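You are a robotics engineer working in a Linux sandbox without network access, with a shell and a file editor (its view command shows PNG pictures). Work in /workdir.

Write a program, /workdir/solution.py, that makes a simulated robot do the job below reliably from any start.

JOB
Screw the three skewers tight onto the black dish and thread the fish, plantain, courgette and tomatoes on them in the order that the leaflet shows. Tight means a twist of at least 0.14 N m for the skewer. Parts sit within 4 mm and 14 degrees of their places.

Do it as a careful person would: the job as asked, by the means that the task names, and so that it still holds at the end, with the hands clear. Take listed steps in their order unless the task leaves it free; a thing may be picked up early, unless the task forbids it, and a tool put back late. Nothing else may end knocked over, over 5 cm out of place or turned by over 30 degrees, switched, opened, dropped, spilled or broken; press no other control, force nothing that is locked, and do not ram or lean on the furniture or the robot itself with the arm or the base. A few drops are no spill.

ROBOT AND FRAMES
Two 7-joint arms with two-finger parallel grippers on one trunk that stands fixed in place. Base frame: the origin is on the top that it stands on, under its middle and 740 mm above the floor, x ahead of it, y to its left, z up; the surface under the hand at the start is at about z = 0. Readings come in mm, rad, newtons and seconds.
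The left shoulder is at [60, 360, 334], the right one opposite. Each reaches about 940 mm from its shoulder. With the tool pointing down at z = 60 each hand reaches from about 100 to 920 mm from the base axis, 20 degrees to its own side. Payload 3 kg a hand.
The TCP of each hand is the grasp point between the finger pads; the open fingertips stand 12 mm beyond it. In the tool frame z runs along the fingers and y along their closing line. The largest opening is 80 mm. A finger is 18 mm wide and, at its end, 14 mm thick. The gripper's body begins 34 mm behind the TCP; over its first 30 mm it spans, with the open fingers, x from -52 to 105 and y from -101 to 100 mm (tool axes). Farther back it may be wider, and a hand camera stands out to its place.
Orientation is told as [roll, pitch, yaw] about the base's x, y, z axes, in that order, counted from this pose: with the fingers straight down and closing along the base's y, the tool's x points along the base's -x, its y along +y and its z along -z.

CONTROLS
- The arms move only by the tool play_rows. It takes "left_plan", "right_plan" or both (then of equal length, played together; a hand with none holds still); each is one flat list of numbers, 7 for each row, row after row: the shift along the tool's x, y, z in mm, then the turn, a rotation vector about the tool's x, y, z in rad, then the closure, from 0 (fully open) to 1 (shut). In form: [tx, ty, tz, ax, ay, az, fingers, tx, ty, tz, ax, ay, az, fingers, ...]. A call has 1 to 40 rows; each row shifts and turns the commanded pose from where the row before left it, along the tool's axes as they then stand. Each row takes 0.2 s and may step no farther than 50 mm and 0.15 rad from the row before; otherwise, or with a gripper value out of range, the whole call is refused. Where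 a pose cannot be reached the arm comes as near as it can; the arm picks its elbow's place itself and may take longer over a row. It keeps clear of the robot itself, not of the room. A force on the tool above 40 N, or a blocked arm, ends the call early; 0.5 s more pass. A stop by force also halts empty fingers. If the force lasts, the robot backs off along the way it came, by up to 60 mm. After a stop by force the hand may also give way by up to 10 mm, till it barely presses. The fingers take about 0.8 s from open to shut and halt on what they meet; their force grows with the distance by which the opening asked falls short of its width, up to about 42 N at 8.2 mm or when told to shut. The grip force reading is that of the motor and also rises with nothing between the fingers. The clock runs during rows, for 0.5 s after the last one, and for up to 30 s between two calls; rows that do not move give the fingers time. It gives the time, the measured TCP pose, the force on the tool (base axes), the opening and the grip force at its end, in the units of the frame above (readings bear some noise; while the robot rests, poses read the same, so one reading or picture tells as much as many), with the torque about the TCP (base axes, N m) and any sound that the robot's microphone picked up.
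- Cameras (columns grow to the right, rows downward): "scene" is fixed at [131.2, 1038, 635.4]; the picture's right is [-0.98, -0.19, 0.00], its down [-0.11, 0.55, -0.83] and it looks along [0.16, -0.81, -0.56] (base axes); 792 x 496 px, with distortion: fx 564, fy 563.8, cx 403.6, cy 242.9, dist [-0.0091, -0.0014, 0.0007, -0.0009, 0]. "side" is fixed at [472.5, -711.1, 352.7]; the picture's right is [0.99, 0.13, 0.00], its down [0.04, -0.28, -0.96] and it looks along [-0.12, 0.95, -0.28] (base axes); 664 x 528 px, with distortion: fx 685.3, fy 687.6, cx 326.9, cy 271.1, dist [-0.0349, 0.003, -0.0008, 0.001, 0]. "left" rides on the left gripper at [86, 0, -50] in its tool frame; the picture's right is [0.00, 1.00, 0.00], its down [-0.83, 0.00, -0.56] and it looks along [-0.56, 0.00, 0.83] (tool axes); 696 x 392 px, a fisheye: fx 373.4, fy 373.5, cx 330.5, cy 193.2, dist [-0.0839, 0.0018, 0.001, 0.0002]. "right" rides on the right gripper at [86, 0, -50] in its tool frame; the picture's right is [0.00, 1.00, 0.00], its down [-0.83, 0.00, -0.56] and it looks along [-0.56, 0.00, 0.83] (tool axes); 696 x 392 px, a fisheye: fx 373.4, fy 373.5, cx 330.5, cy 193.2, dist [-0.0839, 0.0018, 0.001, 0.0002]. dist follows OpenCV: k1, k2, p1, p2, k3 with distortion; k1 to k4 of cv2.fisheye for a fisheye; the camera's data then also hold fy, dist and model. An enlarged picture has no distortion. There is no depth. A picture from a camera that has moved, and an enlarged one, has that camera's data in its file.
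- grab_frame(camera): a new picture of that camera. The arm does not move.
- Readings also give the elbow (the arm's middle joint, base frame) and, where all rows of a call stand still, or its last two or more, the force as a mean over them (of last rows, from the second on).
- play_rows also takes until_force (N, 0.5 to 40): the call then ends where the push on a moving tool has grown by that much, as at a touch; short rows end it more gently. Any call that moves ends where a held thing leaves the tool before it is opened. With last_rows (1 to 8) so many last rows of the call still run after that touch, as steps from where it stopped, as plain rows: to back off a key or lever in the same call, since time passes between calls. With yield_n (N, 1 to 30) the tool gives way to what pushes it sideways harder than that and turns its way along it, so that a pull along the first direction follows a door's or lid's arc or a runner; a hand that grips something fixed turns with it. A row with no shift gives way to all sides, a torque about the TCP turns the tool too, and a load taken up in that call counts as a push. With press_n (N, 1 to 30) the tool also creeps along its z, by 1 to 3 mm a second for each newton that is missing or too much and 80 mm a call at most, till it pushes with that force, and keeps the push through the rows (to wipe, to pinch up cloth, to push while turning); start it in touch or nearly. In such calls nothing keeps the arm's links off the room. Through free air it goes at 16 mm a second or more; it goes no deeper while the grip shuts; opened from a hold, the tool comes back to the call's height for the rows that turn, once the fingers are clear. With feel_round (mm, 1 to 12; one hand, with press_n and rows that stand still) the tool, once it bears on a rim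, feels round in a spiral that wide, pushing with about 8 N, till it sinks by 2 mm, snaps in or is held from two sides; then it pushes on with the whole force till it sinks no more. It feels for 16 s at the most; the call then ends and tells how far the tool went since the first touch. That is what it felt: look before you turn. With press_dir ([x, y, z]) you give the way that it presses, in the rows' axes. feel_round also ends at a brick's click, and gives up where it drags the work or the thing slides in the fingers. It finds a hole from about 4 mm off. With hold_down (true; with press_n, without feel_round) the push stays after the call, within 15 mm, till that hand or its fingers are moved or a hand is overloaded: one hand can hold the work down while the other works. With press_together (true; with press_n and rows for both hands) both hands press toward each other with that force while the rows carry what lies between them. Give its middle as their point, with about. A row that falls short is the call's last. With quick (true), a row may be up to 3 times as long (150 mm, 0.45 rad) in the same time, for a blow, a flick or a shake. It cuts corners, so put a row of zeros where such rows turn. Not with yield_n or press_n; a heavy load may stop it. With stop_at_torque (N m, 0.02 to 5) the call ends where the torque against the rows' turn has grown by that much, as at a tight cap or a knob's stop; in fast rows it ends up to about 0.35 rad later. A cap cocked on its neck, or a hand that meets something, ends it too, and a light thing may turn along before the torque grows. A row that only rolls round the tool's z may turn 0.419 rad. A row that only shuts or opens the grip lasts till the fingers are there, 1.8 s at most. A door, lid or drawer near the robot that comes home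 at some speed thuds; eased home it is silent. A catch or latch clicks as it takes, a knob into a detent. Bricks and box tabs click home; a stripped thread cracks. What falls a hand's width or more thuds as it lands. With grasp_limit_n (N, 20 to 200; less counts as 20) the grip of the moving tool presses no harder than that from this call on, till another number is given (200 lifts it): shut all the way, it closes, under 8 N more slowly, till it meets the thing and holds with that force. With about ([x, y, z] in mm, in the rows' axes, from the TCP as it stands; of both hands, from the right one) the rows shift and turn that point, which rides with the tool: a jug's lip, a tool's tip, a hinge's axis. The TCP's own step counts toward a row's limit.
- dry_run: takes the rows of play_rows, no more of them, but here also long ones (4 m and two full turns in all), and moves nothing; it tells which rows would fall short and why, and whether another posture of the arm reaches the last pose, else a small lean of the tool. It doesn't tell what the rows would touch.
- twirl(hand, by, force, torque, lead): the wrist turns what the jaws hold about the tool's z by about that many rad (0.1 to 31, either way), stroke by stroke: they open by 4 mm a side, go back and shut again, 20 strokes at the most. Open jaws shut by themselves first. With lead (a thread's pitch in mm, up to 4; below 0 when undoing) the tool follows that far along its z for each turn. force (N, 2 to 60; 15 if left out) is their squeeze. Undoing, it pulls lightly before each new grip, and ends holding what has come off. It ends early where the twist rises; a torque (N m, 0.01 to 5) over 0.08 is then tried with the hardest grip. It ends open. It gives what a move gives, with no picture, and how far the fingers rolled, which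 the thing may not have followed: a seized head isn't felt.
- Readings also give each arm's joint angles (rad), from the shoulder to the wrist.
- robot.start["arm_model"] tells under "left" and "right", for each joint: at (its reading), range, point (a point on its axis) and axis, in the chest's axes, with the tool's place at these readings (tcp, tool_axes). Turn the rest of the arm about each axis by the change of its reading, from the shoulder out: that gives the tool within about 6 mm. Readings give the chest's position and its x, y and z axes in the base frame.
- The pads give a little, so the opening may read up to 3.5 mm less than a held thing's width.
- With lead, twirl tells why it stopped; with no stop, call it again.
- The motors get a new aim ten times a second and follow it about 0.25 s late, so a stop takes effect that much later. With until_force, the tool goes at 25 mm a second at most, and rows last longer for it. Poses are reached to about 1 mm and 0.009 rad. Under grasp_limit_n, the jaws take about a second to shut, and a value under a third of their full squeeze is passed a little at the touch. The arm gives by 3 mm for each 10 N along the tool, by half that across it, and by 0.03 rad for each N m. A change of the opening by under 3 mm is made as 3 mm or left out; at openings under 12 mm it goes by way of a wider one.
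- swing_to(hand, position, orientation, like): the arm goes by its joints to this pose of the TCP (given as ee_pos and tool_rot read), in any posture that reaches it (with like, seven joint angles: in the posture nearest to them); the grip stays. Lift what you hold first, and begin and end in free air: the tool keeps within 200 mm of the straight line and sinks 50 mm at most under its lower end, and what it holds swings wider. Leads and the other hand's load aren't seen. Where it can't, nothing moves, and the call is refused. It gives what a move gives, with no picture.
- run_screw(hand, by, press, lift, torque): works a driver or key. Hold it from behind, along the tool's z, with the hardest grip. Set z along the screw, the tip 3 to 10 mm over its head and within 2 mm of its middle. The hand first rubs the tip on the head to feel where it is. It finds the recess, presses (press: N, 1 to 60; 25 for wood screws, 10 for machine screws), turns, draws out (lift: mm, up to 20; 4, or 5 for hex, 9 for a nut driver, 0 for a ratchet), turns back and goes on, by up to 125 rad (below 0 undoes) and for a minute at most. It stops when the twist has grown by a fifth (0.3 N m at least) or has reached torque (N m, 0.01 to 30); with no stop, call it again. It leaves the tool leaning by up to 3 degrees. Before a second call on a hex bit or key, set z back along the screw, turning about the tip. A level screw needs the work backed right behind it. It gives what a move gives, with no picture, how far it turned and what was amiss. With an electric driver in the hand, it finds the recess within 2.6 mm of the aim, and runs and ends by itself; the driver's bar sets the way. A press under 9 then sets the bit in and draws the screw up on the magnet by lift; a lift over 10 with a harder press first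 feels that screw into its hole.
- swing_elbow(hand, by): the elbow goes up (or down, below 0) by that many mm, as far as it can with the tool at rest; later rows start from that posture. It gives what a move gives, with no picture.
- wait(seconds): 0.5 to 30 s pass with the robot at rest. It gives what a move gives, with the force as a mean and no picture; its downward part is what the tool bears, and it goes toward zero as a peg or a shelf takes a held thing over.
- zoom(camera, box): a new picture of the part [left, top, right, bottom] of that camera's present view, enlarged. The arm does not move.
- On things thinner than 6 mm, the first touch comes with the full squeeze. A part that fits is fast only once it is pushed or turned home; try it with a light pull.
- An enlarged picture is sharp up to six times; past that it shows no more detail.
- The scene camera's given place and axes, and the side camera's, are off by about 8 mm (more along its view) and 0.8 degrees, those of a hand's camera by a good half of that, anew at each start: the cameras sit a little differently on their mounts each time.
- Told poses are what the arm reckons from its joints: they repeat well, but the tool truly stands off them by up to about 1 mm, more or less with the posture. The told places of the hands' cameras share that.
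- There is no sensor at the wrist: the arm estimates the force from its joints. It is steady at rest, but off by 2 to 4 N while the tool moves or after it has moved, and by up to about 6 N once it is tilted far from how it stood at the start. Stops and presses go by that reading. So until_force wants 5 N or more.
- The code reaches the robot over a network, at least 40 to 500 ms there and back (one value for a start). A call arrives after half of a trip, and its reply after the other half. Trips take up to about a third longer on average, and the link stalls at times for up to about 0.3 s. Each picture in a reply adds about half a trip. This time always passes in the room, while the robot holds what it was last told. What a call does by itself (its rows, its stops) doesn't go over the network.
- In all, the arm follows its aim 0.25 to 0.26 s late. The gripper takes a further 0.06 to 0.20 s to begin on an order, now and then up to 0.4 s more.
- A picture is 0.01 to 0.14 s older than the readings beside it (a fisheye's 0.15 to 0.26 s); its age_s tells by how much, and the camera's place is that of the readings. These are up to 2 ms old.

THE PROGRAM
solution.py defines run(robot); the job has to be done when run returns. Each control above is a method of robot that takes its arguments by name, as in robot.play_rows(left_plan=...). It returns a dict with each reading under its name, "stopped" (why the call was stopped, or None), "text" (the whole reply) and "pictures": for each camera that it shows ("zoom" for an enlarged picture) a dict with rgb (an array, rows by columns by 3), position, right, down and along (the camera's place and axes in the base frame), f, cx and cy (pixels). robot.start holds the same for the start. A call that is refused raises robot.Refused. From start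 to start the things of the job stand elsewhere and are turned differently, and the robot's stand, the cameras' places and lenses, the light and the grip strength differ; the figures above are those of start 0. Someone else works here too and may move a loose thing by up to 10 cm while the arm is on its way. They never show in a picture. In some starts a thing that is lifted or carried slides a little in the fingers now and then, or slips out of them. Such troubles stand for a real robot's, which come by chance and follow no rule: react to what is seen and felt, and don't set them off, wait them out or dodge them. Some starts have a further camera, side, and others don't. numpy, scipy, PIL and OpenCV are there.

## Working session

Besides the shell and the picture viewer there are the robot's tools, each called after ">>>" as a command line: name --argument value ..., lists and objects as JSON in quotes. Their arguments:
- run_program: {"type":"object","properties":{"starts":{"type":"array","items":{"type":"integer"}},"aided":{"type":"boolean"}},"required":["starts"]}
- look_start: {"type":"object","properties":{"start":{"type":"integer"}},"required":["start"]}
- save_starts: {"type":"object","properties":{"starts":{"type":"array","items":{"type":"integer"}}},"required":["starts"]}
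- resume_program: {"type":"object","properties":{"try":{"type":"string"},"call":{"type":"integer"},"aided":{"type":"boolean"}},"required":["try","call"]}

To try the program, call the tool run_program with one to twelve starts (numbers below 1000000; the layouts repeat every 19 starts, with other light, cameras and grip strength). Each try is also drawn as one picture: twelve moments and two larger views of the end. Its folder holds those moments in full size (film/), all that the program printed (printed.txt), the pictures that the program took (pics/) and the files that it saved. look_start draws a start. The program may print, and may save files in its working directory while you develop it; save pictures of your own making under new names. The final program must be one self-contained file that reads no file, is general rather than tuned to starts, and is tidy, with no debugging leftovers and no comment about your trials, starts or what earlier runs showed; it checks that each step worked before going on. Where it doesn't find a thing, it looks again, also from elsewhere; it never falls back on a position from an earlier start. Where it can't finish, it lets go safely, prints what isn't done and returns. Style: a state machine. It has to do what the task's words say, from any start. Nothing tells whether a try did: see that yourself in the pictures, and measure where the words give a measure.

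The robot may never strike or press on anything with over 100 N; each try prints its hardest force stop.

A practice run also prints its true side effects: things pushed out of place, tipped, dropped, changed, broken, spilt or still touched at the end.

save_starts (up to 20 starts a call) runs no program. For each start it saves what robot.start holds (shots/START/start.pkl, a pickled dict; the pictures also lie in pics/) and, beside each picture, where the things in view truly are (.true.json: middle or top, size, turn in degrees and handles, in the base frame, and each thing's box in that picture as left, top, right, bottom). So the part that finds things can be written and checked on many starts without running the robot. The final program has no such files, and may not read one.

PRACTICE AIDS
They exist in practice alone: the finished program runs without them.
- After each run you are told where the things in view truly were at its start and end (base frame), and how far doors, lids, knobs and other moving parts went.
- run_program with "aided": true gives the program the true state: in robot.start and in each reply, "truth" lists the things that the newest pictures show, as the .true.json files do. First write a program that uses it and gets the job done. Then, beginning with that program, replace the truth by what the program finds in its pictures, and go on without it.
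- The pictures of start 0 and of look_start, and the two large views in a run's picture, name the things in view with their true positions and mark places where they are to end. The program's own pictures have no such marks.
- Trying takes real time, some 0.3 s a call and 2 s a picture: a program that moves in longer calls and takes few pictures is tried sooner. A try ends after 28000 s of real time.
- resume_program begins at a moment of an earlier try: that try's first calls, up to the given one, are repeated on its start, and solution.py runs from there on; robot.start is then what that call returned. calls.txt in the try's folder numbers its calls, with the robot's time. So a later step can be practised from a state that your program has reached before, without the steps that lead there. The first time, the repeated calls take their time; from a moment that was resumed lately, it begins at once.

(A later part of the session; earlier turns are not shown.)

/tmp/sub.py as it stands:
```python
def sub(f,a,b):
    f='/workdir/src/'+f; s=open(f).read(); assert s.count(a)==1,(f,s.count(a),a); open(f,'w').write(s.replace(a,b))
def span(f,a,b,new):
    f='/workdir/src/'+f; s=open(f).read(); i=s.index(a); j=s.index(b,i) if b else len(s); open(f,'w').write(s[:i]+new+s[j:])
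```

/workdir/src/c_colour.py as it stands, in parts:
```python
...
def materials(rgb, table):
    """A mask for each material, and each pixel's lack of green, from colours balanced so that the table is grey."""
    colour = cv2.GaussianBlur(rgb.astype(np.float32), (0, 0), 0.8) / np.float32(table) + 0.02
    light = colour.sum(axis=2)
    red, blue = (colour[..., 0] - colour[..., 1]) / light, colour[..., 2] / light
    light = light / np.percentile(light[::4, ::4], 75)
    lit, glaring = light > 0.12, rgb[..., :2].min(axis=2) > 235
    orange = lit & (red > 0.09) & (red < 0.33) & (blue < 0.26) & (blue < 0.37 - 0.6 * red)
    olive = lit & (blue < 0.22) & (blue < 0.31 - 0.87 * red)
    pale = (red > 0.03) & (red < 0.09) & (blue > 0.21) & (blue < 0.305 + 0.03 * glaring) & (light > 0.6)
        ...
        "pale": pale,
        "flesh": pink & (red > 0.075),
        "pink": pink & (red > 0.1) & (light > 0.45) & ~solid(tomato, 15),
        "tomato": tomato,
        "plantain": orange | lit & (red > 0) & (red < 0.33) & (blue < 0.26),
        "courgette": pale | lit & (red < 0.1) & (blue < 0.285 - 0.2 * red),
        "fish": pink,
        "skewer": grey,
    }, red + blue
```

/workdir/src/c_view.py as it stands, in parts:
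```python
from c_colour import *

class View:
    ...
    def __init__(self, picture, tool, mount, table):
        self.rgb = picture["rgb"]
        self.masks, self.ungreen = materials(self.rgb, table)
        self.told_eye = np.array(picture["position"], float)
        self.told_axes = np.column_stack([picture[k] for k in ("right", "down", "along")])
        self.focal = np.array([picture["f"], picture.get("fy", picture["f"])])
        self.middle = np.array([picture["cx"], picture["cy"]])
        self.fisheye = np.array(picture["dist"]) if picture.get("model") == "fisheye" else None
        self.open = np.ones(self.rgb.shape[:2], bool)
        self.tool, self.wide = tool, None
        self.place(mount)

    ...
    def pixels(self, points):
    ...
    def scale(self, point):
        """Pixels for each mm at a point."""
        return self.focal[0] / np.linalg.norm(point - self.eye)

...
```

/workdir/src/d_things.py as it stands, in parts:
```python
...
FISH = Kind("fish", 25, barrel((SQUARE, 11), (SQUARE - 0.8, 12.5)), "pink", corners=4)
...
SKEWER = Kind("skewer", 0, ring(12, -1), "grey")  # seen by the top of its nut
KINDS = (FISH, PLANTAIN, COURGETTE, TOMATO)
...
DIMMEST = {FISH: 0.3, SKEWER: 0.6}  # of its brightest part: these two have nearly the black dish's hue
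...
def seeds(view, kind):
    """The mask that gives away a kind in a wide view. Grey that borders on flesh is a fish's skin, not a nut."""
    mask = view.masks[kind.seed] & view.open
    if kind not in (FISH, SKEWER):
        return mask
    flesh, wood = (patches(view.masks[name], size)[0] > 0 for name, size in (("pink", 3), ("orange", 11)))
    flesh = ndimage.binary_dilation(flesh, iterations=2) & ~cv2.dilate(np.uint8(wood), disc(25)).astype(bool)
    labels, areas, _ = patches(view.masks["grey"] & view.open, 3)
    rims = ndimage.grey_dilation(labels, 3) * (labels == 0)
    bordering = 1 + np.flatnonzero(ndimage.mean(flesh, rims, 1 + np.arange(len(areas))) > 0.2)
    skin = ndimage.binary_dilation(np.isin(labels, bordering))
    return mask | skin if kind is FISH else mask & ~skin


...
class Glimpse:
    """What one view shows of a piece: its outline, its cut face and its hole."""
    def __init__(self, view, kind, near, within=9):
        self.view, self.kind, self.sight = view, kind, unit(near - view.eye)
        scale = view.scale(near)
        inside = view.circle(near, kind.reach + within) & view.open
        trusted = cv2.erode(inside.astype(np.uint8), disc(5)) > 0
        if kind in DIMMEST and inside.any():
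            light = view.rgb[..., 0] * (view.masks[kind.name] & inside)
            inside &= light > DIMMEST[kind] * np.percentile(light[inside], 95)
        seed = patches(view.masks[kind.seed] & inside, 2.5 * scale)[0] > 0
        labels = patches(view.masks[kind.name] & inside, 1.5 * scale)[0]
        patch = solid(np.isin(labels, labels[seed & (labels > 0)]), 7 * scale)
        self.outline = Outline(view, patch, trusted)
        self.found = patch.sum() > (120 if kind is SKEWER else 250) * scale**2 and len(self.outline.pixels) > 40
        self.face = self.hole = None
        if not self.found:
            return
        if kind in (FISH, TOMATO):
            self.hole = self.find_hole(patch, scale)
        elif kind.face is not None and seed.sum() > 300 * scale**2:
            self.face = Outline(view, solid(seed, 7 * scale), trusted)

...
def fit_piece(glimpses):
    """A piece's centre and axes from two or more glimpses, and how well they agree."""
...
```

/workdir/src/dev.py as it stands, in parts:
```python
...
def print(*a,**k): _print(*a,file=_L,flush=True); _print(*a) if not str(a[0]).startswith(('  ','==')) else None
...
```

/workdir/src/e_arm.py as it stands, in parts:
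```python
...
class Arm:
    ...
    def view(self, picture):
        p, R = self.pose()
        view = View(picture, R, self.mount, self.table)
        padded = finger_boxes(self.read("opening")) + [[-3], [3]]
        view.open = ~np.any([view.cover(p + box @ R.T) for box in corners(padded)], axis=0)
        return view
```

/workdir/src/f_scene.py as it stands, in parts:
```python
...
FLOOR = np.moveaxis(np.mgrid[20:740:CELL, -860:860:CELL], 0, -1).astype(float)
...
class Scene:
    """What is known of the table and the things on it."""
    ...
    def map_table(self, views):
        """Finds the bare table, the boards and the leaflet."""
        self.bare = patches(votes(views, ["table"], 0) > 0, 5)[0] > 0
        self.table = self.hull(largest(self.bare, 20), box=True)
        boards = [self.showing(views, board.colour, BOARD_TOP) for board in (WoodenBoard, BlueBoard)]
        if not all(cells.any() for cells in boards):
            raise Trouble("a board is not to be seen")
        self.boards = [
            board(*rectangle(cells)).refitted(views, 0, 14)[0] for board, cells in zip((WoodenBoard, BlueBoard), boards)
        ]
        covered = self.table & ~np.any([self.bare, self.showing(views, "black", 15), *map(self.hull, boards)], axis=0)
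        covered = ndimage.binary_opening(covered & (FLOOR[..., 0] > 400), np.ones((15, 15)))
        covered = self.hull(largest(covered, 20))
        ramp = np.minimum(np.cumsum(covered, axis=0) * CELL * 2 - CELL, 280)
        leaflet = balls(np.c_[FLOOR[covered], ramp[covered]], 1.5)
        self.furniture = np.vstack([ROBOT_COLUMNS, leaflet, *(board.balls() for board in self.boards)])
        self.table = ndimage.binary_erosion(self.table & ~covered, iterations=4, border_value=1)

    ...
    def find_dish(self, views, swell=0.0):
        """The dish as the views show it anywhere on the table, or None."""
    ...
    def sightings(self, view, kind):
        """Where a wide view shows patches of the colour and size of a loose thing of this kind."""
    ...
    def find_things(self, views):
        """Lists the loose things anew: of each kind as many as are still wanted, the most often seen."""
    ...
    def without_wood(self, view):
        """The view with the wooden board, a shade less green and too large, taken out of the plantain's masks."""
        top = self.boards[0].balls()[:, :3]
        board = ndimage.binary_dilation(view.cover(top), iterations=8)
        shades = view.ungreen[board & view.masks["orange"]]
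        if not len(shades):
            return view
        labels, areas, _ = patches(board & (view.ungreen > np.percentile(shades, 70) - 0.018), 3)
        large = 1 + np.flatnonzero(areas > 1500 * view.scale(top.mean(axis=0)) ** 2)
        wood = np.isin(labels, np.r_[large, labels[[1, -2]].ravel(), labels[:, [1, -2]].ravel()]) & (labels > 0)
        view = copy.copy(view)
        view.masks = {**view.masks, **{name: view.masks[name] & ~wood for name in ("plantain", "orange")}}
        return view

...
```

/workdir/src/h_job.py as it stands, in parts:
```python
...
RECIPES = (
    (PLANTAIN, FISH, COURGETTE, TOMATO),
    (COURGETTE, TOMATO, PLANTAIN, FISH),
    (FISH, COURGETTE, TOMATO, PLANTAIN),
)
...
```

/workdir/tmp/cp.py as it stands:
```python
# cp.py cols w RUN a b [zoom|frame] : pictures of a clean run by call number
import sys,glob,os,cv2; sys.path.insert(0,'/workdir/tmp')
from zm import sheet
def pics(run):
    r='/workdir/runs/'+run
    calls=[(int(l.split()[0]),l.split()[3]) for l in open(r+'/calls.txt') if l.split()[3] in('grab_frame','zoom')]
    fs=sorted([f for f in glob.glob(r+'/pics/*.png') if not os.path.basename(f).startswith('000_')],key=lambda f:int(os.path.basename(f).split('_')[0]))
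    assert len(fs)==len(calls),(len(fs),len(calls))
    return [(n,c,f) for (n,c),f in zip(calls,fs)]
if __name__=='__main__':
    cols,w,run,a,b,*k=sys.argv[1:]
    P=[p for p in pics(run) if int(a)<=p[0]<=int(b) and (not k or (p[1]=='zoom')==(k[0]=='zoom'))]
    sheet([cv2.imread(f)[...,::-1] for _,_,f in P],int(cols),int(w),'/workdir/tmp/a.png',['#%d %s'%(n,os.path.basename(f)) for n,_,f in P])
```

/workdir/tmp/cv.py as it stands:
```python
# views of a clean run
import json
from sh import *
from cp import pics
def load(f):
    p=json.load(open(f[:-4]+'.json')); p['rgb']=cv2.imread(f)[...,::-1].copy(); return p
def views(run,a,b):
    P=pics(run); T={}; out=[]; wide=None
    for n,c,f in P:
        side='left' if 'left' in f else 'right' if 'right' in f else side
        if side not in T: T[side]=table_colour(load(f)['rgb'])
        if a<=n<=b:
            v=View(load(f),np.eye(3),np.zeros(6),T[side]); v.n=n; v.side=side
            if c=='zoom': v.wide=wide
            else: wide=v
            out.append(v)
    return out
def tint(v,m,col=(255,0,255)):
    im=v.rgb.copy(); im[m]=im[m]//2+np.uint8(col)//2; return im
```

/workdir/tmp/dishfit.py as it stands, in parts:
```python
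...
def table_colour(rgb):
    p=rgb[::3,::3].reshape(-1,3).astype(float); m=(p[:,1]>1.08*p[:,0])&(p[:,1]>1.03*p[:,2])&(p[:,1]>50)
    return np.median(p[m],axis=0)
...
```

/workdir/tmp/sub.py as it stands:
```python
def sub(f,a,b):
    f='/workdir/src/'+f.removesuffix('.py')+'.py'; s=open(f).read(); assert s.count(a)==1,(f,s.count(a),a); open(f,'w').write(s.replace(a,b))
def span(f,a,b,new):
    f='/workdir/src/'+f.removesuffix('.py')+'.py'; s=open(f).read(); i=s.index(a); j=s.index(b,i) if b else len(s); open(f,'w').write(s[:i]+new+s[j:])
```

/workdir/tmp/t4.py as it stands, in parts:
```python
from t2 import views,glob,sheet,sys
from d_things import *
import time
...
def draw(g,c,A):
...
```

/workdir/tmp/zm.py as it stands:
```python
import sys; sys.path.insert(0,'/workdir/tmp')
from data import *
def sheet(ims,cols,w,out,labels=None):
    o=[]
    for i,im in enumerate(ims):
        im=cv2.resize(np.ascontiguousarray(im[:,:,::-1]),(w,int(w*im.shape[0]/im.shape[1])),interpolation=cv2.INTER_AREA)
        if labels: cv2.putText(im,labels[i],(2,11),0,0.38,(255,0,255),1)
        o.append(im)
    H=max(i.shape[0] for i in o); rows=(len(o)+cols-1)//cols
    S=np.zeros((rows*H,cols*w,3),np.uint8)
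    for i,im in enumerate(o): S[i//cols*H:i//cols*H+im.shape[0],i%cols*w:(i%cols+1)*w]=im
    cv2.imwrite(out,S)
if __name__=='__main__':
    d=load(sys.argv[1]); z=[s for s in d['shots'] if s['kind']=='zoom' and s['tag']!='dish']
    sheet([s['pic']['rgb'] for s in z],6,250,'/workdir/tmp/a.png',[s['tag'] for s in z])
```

View /workdir/tmp/a.png

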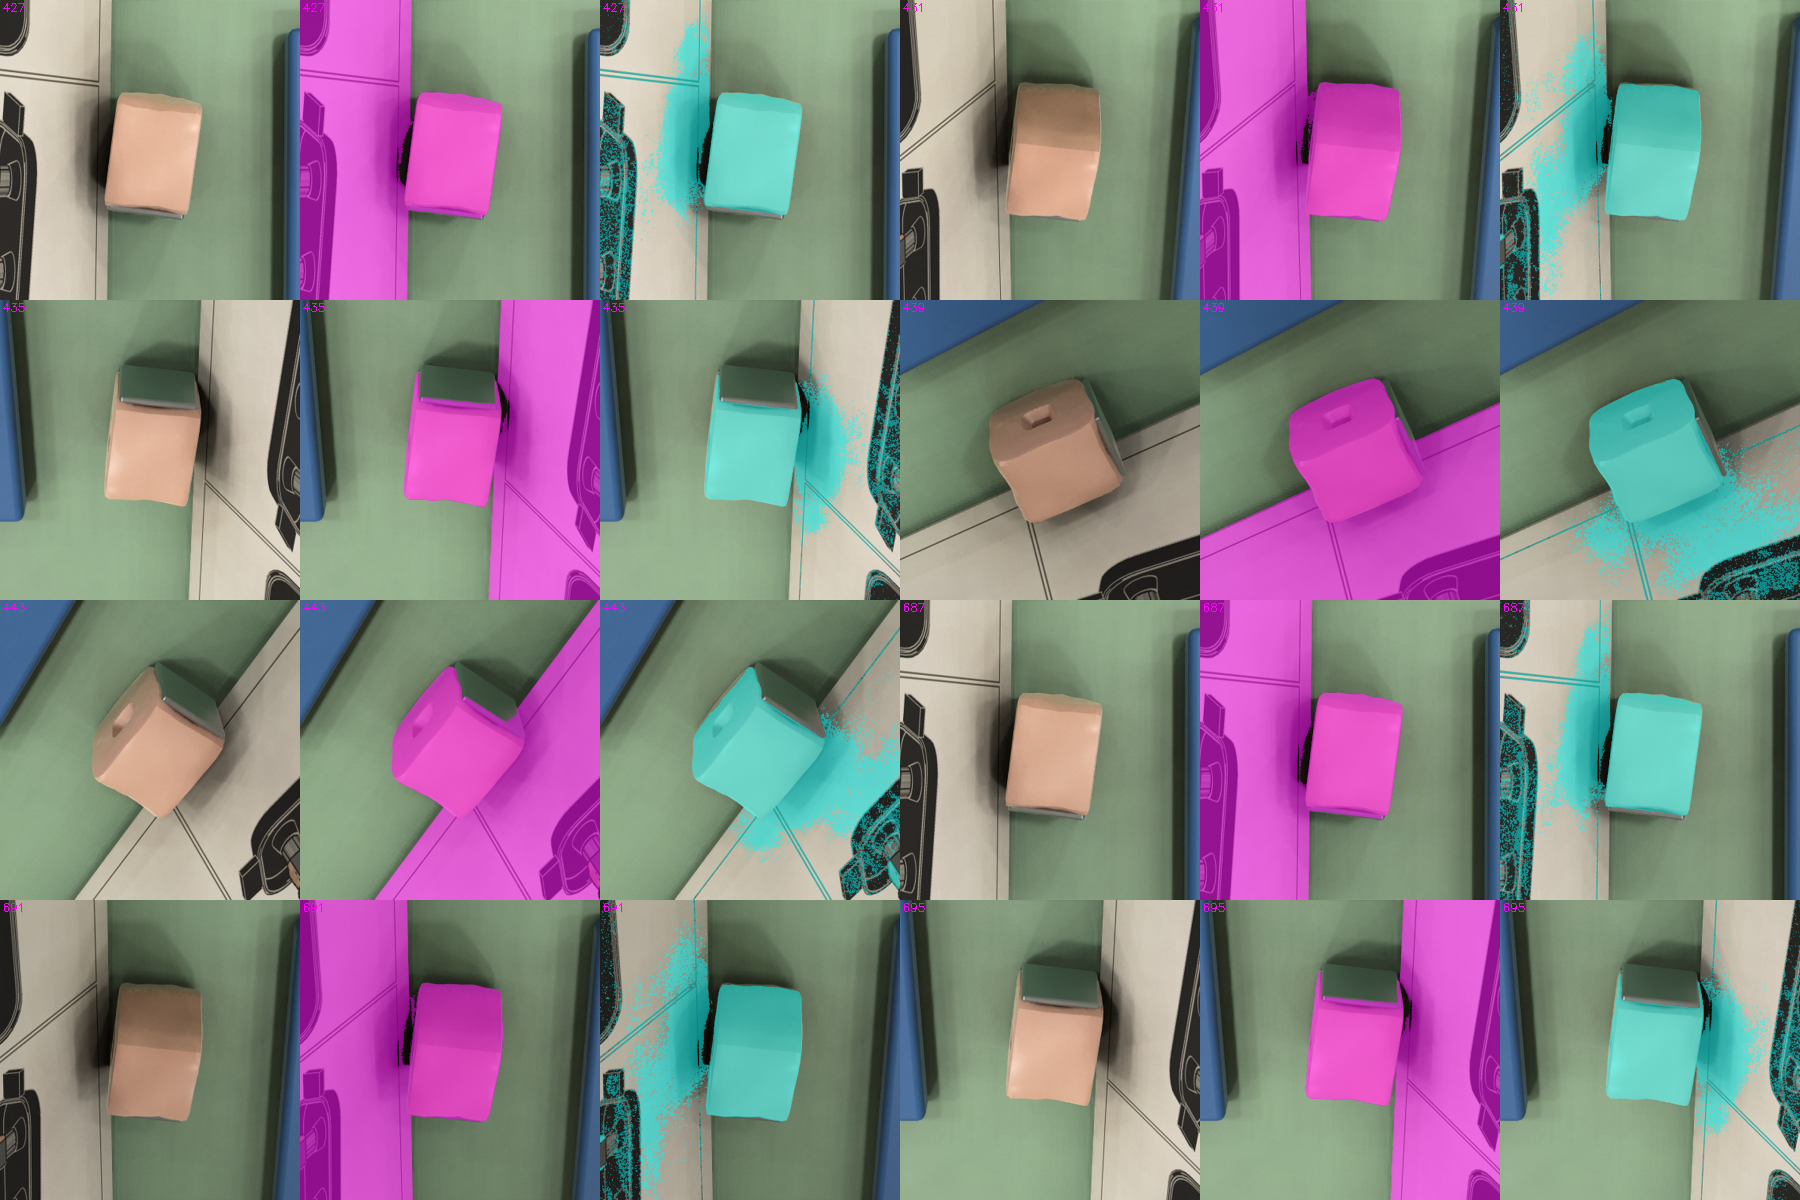

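```bash
cd /workdir; export OMP_NUM_THREADS=1; cat > tmp/q.py <<'E'
from cv import *
import cv
V=[v for v in views('069_start148',425,445)+views('069_start148',685,704) if v.wide][:8]
T=table_colour(load(pics('069_start148')[0][2])['rgb'])
ims=[]
for v in V:
    colour = cv2.GaussianBlur(v.rgb.astype(np.float32), (0, 0), 0.8) / np.float32(T) + 0.02
    light = colour.sum(axis=2); red=(colour[..., 0] - colour[..., 1]) / light; blue=colour[...,2]/light
    im=cv2.applyColorMap(np.uint8(np.clip(red/0.2,0,1)*255)//16*16,cv2.COLORMAP_TURBO)[...,::-1]
    im2=cv2.applyColorMap(np.uint8(np.clip((blue-0.25)/0.12,0,1)*255)//16*16,cv2.COLORMAP_TURBO)[...,::-1]
    ims+=[v.rgb,np.ascontiguousarray(im),np.ascontiguousarray(im2)]
    h,w=red.shape; print(v.n,v.side,red[h//2,::w//14].round(2))
sheet(ims,6,300,'/workdir/tmp/a.png',[str(v.n) for v in V for _ in range(3)])
E
cd tmp; python q.py
```

```text
427 left [ 0.07  0.07  0.07  0.08  0.09  0.11  0.14  0.14  0.14  0.12  0.01  0.01  0.02  0.01 -0.06]
431 left [ 0.07  0.07  0.07  0.08  0.09  0.15  0.15  0.15  0.16  0.15  0.02  0.01  0.02  0.01 -0.04]
435 left [-0.05 -0.01  0.01  0.01  0.01  0.02  0.13  0.13  0.14  0.15  0.09  0.08  0.08  0.08  0.07]
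439 left [-0.   -0.   -0.   -0.    0.    0.14  0.15  0.15  0.15  0.15  0.06  0.07  0.07  0.07  0.07]
443 left [0.01 0.   0.   0.   0.   0.12 0.13 0.14 0.14 0.15 0.15 0.08 0.08 0.07 0.08]
687 left [ 0.07  0.08  0.07  0.08  0.08  0.11  0.14  0.14  0.14  0.12  0.02  0.01  0.02  0.01 -0.07]
691 left [ 0.07  0.07  0.08  0.08  0.09  0.11  0.15  0.16  0.16  0.15  0.02  0.01  0.01  0.   -0.07]
695 left [-0.05 -0.02  0.01  0.01  0.01  0.01  0.13  0.13  0.14  0.15  0.09  0.08  0.08  0.08  0.08]
```

View /workdir/tmp/a.png

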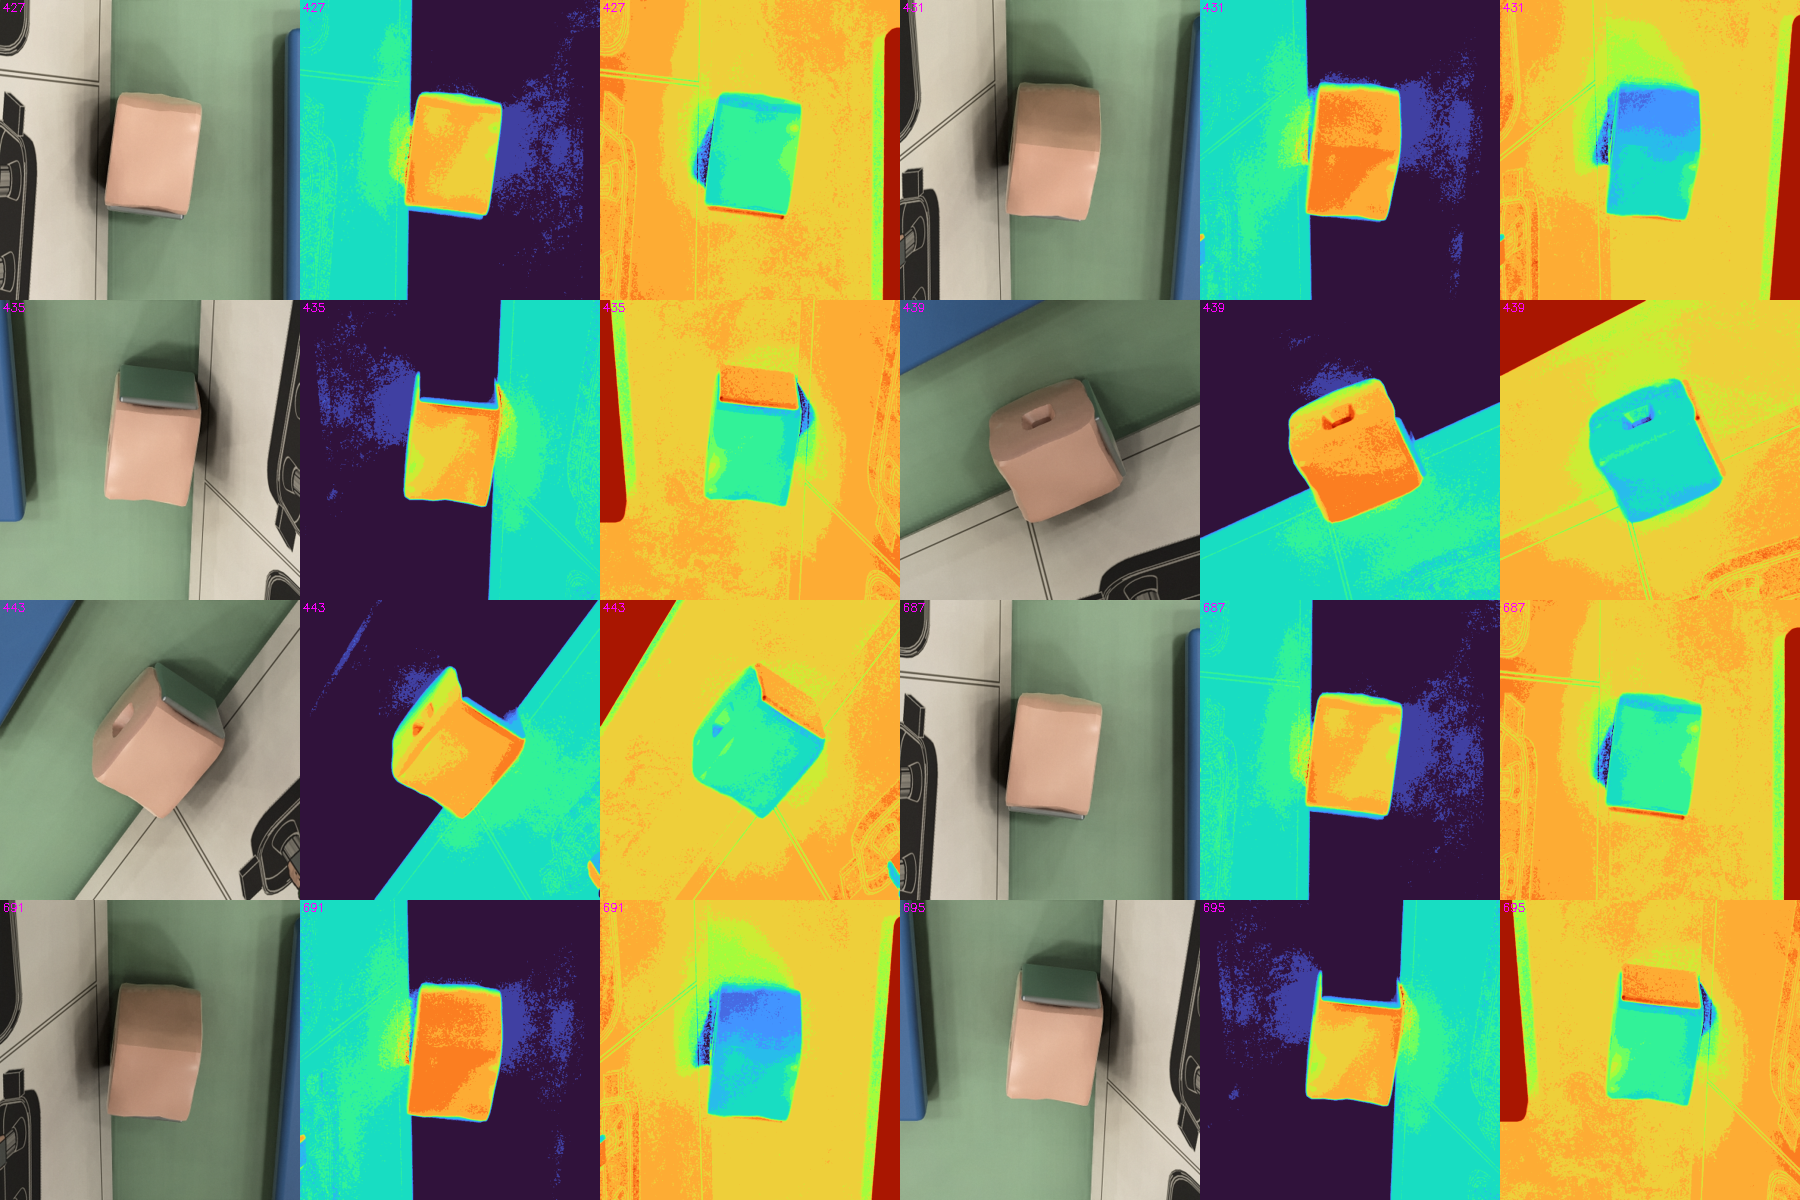

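```bash
cd /workdir; export OMP_NUM_THREADS=1; cp -r src tmp/src_v2; cat > tmp/ed.py <<'E'
from sub import *
sub('c_colour','''"""A mask for each material, and each pixel's lack of green, from colours balanced so that the table is grey."""''','''"""A mask for each material, and each pixel's redness and blueness, with the table's colour taken for grey."""''')
sub('c_colour','}, red + blue','}, red, blue')
sub('c_view','self.masks, self.ungreen = materials(self.rgb, table)','self.masks, self.red, self.blue = materials(self.rgb, table)')
sub('f_scene','''        shades = view.ungreen[board & view.masks["orange"]]
''','''        ungreen = view.red + view.blue
        shades = ungreen[board & view.masks["orange"]]
''')
sub('f_scene','(view.ungreen > np','(ungreen > np')
sub('d_things','''        if kind in DIMMEST and inside.any():
''','''        backdrop = view.masks["fish"] & ~view.masks["pink"] & inside & ~trusted
        if kind is FISH and backdrop.sum() > 0.1 * (inside & ~trusted).sum():  # paper, or the dish, is nearly as pink
            inside &= view.red > (np.median(view.red[backdrop]) + np.percentile(view.red[inside], 85)) / 2
        if kind in DIMMEST and inside.any():
''')
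E
cd tmp; python ed.py; cat > q.py <<'E'
from cv import *
V=[v for v in views('069_start148',425,445)+views('069_start148',685,704)+views('069_start148',730,751) if v.wide]
G=[Glimpse(v,FISH,np.array([517,299,17.]),12) for v in V]
ims=[]
for a,b in zip(G,G[1:]):
    c,A,q=fit_piece([a,b]); print(a.view.n,b.view.n,c,A[:,2],q); ims.append(draw(b,c,A))
sheet(ims,7,250,'/workdir/tmp/a.png')
S=Scene(RECIPES)
for a,b in((1,40),(385,424)):
  W=[v for v in views('069_start148',a,b) if not v.wide]; W=[v for v in W if v.eye[2]>420]; print([v.n for v in W])
  S.map_table(W); S.dish=S.find_dish(W)
  j=int((299+860)/4); print('table x range',FLOOR[S.table[:,j],j,0][[0,-1]], S.furniture[abs(S.furniture[:,1]-300)<1][:,[0,2]].T[:,:60].round())
  t=S.table.copy(); S.table[:]=True
  for v in W: print(v.n,[p.round() for p in S.sightings(v,FISH)])
E
python q.py
```

```text
427 431 [518.38 300.69  15.15] [-0.99  0.13  0.03] 0.9128531045684593
431 435 [516.02 295.29  24.21] [-1.   -0.02  0.  ] 0.41369351701462354
435 439 [515.79 296.94  17.29] [ 0.98 -0.12  0.13] 0.6784348040386542
439 443 [515.5  296.65  17.6 ] [ 0.98 -0.12  0.13] 0.6861517882569983
443 687 [517.47 297.21  19.11] [-0.99  0.16  0.03] 0.543372075593707
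687 691 [518.51 300.7   15.2 ] [-0.99  0.13  0.02] 0.9208481471933855
691 695 [515.91 297.13  21.55] [-1.   -0.04  0.05] 0.3806549720349261
695 699 [516.03 296.86  16.57] [ 0.98 -0.12  0.13] 0.6930679341262989
699 703 [516.05 296.47  16.33] [ 0.98 -0.13  0.13] 0.6898487303080413
703 734 [517.51 297.36  18.67] [-0.99  0.16  0.03] 0.5717401147383679
734 738 [518.37 300.63  15.09] [-0.99  0.13  0.03] 0.9041906339308159
738 742 [516.12 295.01  24.21] [-1.   -0.02  0.02] 0.4678521113038632
742 746 [516.21 296.42  15.95] [ 0.98 -0.12  0.13] 0.6911102356340518
746 750 [515.68 296.25  16.57] [ 0.98 -0.14  0.14] 0.6877305657336827
[6, 9, 12, 15, 19, 22, 25, 28]
table x range [ 20. 512.] [[532. 536. 540. 544. 548. 552. 556. 560. 564. 568. 572. 576. 580. 584. 588. 592. 596. 600. 604. 608. 612. 616. 620. 624. 628. 632. 636. 640. 644. 648. 652. 656. 660. 664. 668. 672. 676. 680. 684.
  688. 692. 696. 700. 704. 708. 712. 716. 720. 724. 471. 236. 467. 461. 455. 449. 443. 437. 431. 425. 419.]
 [  4.  12.  20.  28.  36.  44.  52.  60.  68.  76.  84.  92. 100. 108. 116. 124. 132. 140. 148. 156. 164. 172. 180. 188. 196. 204. 212. 220. 228. 236. 244. 252. 260. 268. 276. 280. 280. 280. 280.
  280. 280. 280. 280. 280. 280. 280. 280. 280. 280.  10.  10.  10.  10.  10.  10.  10.  10.  10.  10.  10.]]
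6 [array([231., 343.,  18.]), array([311., 329.,  30.]), array([489., 292.,  18.])]
9 [array([537., 754.,  18.]), array([312., 329.,  30.]), array([491., 290.,  18.])]
12 [array([313., 329.,  30.]), array([492., 292.,  18.]), array([569., 730.,  18.])]
15 [array([148., 734.,  18.]), array([196., 735.,  18.]), array([230., 352.,  18.]), array([313., 328.,  30.]), array([491., 292.,  18.]), array([573., 732.,  18.])]
19 []
22 [array([ 354., -631.,   18.]), array([ 393., -629.,   18.]), array([ 308., -626.,   18.]), array([ 453., -630.,   18.]), array([ 365., -559.,   18.]), array([ 311., -551.,   18.])]
25 [array([ 314., -563.,   18.]), array([ 267., -564.,   18.]), array([ 359., -563.,   18.]), array([230., 363.,  18.]), array([312., 331.,  30.]), array([491., 291.,  18.]), array([ 535., -564.,   18.]), array([ 564., -565.,   18.])]
28 [array([227., 361.,  18.]), array([309., 332.,  30.]), array([490., 293.,  18.]), array([ 566., -569.,   18.])]
[399, 402, 405, 408, 413, 416, 419, 422]
table x range [ 20. 512.] [[532. 536. 540. 544. 548. 552. 556. 560. 564. 568. 572. 576. 580. 584. 588. 592. 596. 600. 604. 608. 612. 616. 620. 624. 628. 632. 636. 640. 644. 648. 652. 656. 660. 664. 668. 672. 676. 680. 684.
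  688. 692. 696. 700. 704. 708. 712. 716. 720. 724. 728. 472. 237. 469. 463. 457. 451. 445. 439. 433. 427.]
 [  4.  12.  20.  28.  36.  44.  52.  60.  68.  76.  84.  92. 100. 108. 116. 124. 132. 140. 148. 156. 164. 172. 180. 188. 196. 204. 212. 220. 228. 236. 244. 252. 260. 268. 276. 280. 280. 280. 280.
  280. 280. 280. 280. 280. 280. 280. 280. 280. 280. 280.  10.  10.  10.  10.  10.  10.  10.  10.  10.  10.]]
399 [array([231., 340.,  18.]), array([311., 329.,  30.]), array([489., 777.,  18.])]
402 [array([349., 743.,  18.]), array([336., 806.,  18.]), array([398., 750.,  18.]), array([427., 760.,  18.]), array([556., 799.,  18.]), array([380., 792.,  18.])]
405 [array([ 41., 761.,  18.]), array([313., 328.,  30.]), array([279., 739.,  18.]), array([361., 737.,  18.]), array([320., 738.,  18.]), array([569., 736.,  18.])]
408 [array([232., 348.,  18.]), array([342., 741.,  18.]), array([300., 742.,  18.]), array([384., 741.,  18.]), array([313., 327.,  30.]), array([517., 296.,  18.])]
413 [array([ 381., -553.,   18.]), array([ 392., -583.,   18.]), array([ 472., -605.,   18.]), array([312., 329.,  30.]), array([520., 303.,  18.])]
416 [array([ 361., -625.,   18.]), array([ 347., -551.,   18.]), array([ 427., -604.,   18.])]
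419 [array([ 362., -556.,   18.]), array([230., 362.,  18.]), array([ 550., -557.,   18.]), array([314., 330.,  30.])]
422 [array([ 382., -556.,   18.]), array([ 297., -558.,   18.]), array([ 339., -557.,   18.]), array([229., 361.,  18.]), array([ 572., -557.,   18.]), array([311., 330.,  30.])]
```

View /workdir/tmp/a.png

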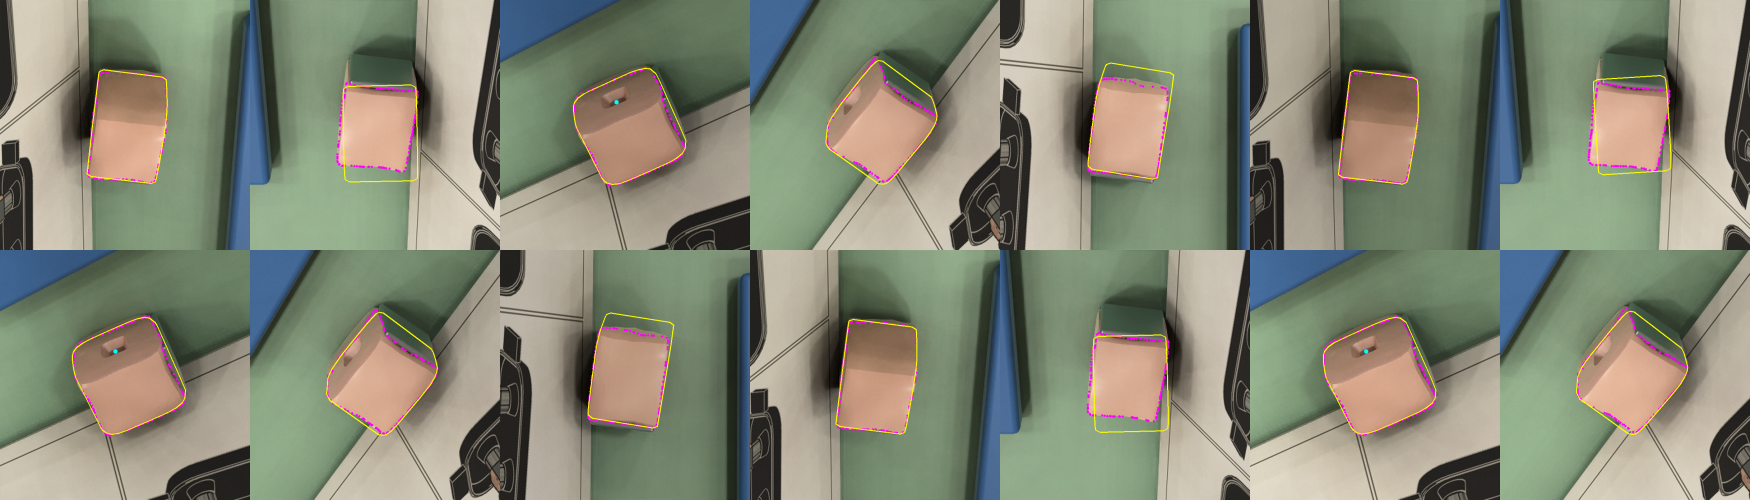

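```bash
cd /workdir/tmp; export OMP_NUM_THREADS=1; cat > q.py <<'E'
from cv import *
W=[v for v in views('069_start148',385,424) if not v.wide and v.eye[2]>420]
ims=[]
for v in W:
    u=v.pixels(np.array([517,299,17.]))[0].astype(int)
    if 30<u[0]<660 and 10<u[1]<380:
        c=lambda im: np.ascontiguousarray(np.pad(im,((45,45),(45,45),(0,0)))[u[1]:u[1]+90,u[0]:u[0]+90])
        ims+=[c(v.rgb),c(tint(v,v.masks['pink'])),c(tint(v,seeds(v,FISH),(0,255,255)))]; print(v.n,u)
sheet(ims,6,270,'/workdir/tmp/a.png')
E
python q.py
```

```text
399 [138 275]
402 [136 125]
405 [343 183]
408 [340 351]
416 [615 266]
419 [523 236]
```

View /workdir/tmp/a.png

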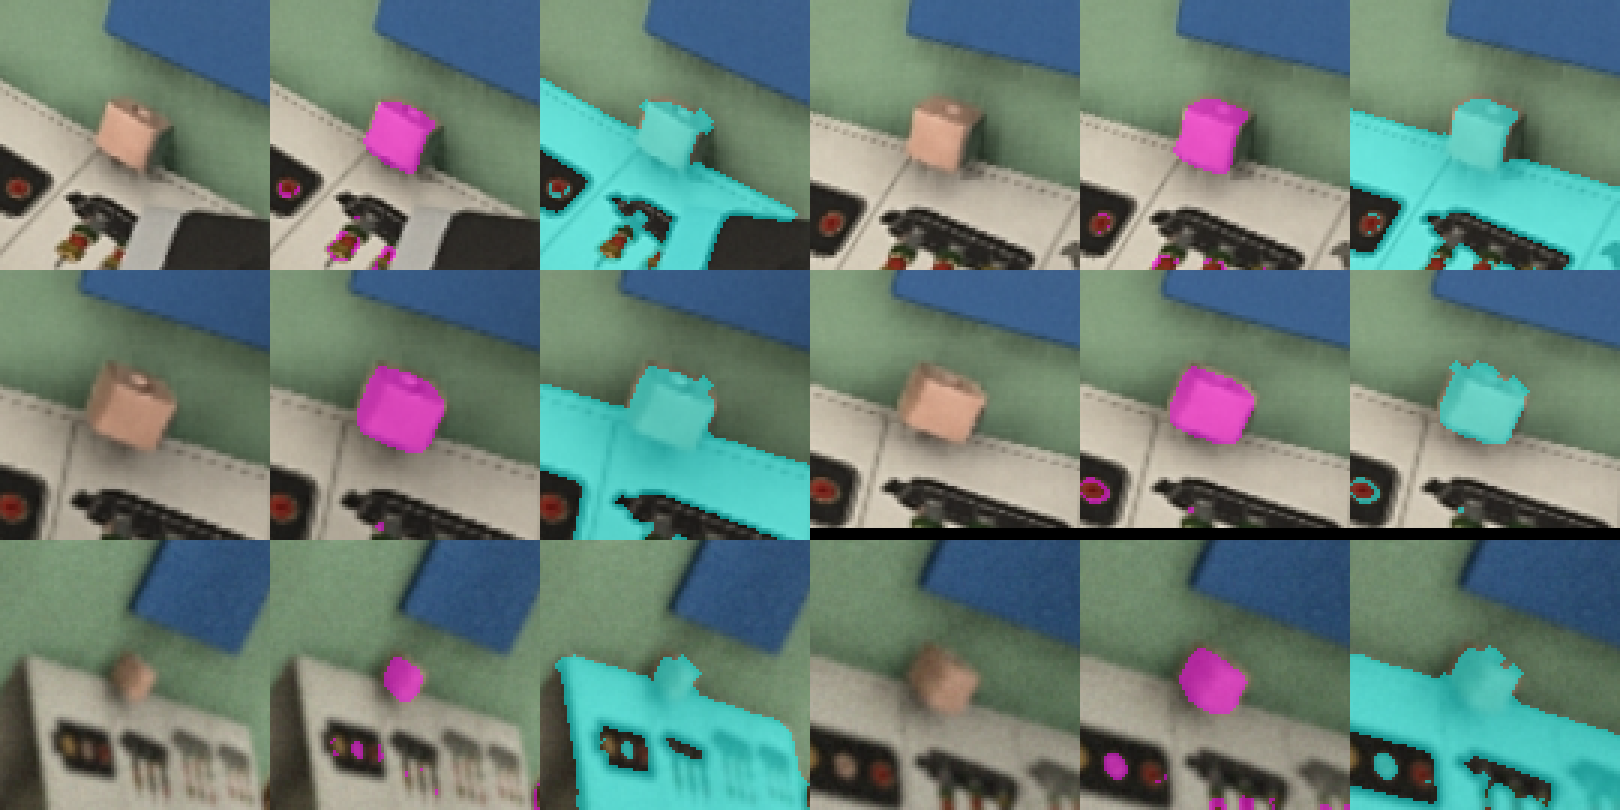

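```bash
cd /workdir/tmp; export OMP_NUM_THREADS=1; cat > ed.py <<'E'
from sub import *
sub('d_things','''    bordering = 1 + np.flatnonzero(ndimage.mean(flesh, rims, 1 + np.arange(len(areas))) > 0.2)
    skin = ndimage.binary_dilation(np.isin(labels, bordering))
''','''    bordering = ndimage.mean(flesh, rims, 1 + np.arange(len(areas))) > 0.2
    small = areas < 2000 * view.scale(view.eye * [1, 1, 0]) ** 2
    skin = ndimage.binary_dilation(np.isin(labels, 1 + np.flatnonzero(bordering & (small | (kind is SKEWER)))))
''')
sub('f_scene','self.table = ndimage.binary_erosion(self.table & ~covered, iterations=4, border_value=1)','self.table = ndimage.binary_erosion(self.table, iterations=4, border_value=1) & ~covered')
E
python ed.py; cat > sv.py <<'E'
from cv import *
for r in sorted(glob.glob('/workdir/runs/06[789]_*')):
    r=os.path.basename(r) if (os:=__import__('os')) else 0
    try: A=[v for v in views(r,1,32) if not v.wide and v.eye[2]>420]
    except Exception as e: print(r,'no pics'); continue
    S=Scene(RECIPES); S.map_table(A); S.dish=S.find_dish(A); S.find_things(A)
    ex=[]
    for k in (SKEWER,*KINDS):
        for v in A:
            for p in S.sightings(v,k):
                if not any(t.kind is k and np.linalg.norm((t.centre-p)[:2])<25 for t in S.loose): ex.append((k.name[:4],v.n,*p[:2].round().astype(int).tolist()))
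    print(r,len(A),len(S.loose),ex)
E
python sv.py; cat > q.py <<'E'
from cv import *
S=Scene(RECIPES)
W=[v for v in views('069_start148',385,424) if not v.wide and v.eye[2]>420]
S.map_table(W); S.dish=S.find_dish(W)
for v in W: print(v.n,[p.round() for p in S.sightings(v,FISH)])
E
python q.py
```

```text
067_start134 8 15 [('fish', 19, 171, 229), ('plan', 22, 249, 195)]
067_start135 8 15 [('skew', 19, 238, -100), ('skew', 19, 221, -99), ('skew', 28, 226, -109), ('skew', 28, 582, 59)]
067_start136 8 15 [('fish', 12, 716, -386)]
067_start137 8 15 [('skew', 19, 260, -341)]
067_start138 8 15 [('skew', 22, 331, -367)]
067_start139 8 15 [('fish', 12, 237, -218), ('fish', 15, 236, -214)]
068_start140 8 15 []
068_start141 8 15 [('fish', 15, 340, 536)]
068_start142 8 15 [('skew', 19, 215, -263), ('skew', 19, 231, -273), ('skew', 28, 196, -92), ('skew', 28, 231, -256), ('skew', 28, 230, -279), ('skew', 28, 214, -266), ('fish', 12, 660, 620)]
068_start143 8 15 []
068_start144 8 15 [('fish', 12, 711, 49)]
068_start145 8 15 [('fish', 25, 322, 418), ('fish', 28, 328, 417)]
068_start146 8 15 []
069_start147 8 15 []
069_start148 8 15 [('skew', 19, 184, -249)]
069_start149 8 15 [('skew', 6, 70, 273), ('plan', 6, 470, -178)]
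069_start150 8 15 [('fish', 25, 309, 434), ('toma', 6, 184, -182), ('toma', 6, 245, -220), ('toma', 6, 515, -181), ('toma', 9, 519, -187), ('toma', 15, 243, -225)]
069_start151 8 15 [('plan', 25, 339, 531), ('plan', 28, 339, 528)]
069_start152 8 15 [('fish', 10, 721, 271), ('fish', 13, 718, 82), ('fish', 13, 719, 183), ('fish', 13, 719, 211), ('fish', 23, 729, 79), ('fish', 23, 729, -27)]
399 [array([231., 340.,  18.]), array([311., 329.,  30.]), array([517., 295.,  18.])]
402 [array([517., 295.,  18.])]
405 [array([313., 328.,  30.]), array([518., 296.,  18.])]
408 [array([232., 348.,  18.]), array([313., 327.,  30.]), array([517., 296.,  18.])]
413 [array([312., 329.,  30.]), array([520., 303.,  18.])]
416 []
419 [array([230., 362.,  18.]), array([314., 330.,  30.]), array([519., 295.,  18.])]
422 [array([229., 361.,  18.]), array([311., 330.,  30.])]
```

```bash
cd /workdir/tmp; export OMP_NUM_THREADS=1; python cp.py 4 440 069_start151 270 298; sed -n '238,275p' ../runs/069_start151/calls.txt | tr '\n' ';'
```

```text
238 409.6 s zoom;239 410.6 s play_rows;240 413.5 s play_rows;241 481.5 s twirl;242 506.6 s twirl;243 507.6 s play_rows;244 508.7 s play_rows;245 509.9 s play_rows;246 511.0 s play_rows;247 513.2 s swing_to;248 513.4 s dry_run;249 514.5 s wait;250 514.6 s grab_frame;251 515.6 s play_rows;252 524.1 s play_rows;253 525.7 s play_rows;254 527.8 s play_rows;255 529.0 s play_rows;256 530.5 s play_rows;257 531.9 s play_rows;258 533.9 s play_rows;259 535.4 s play_rows;260 537.0 s play_rows;261 538.1 s wait;262 538.2 s grab_frame;263 538.5 s zoom;264 540.3 s play_rows;265 542.4 s play_rows;266 543.8 s play_rows;267 545.3 s play_rows;268 546.4 s wait;269 546.5 s grab_frame;270 546.8 s zoom;271 548.2 s play_rows;272 549.9 s play_rows;273 551.1 s play_rows;274 554.7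 s swing_to;275 555.8 s wait;
```

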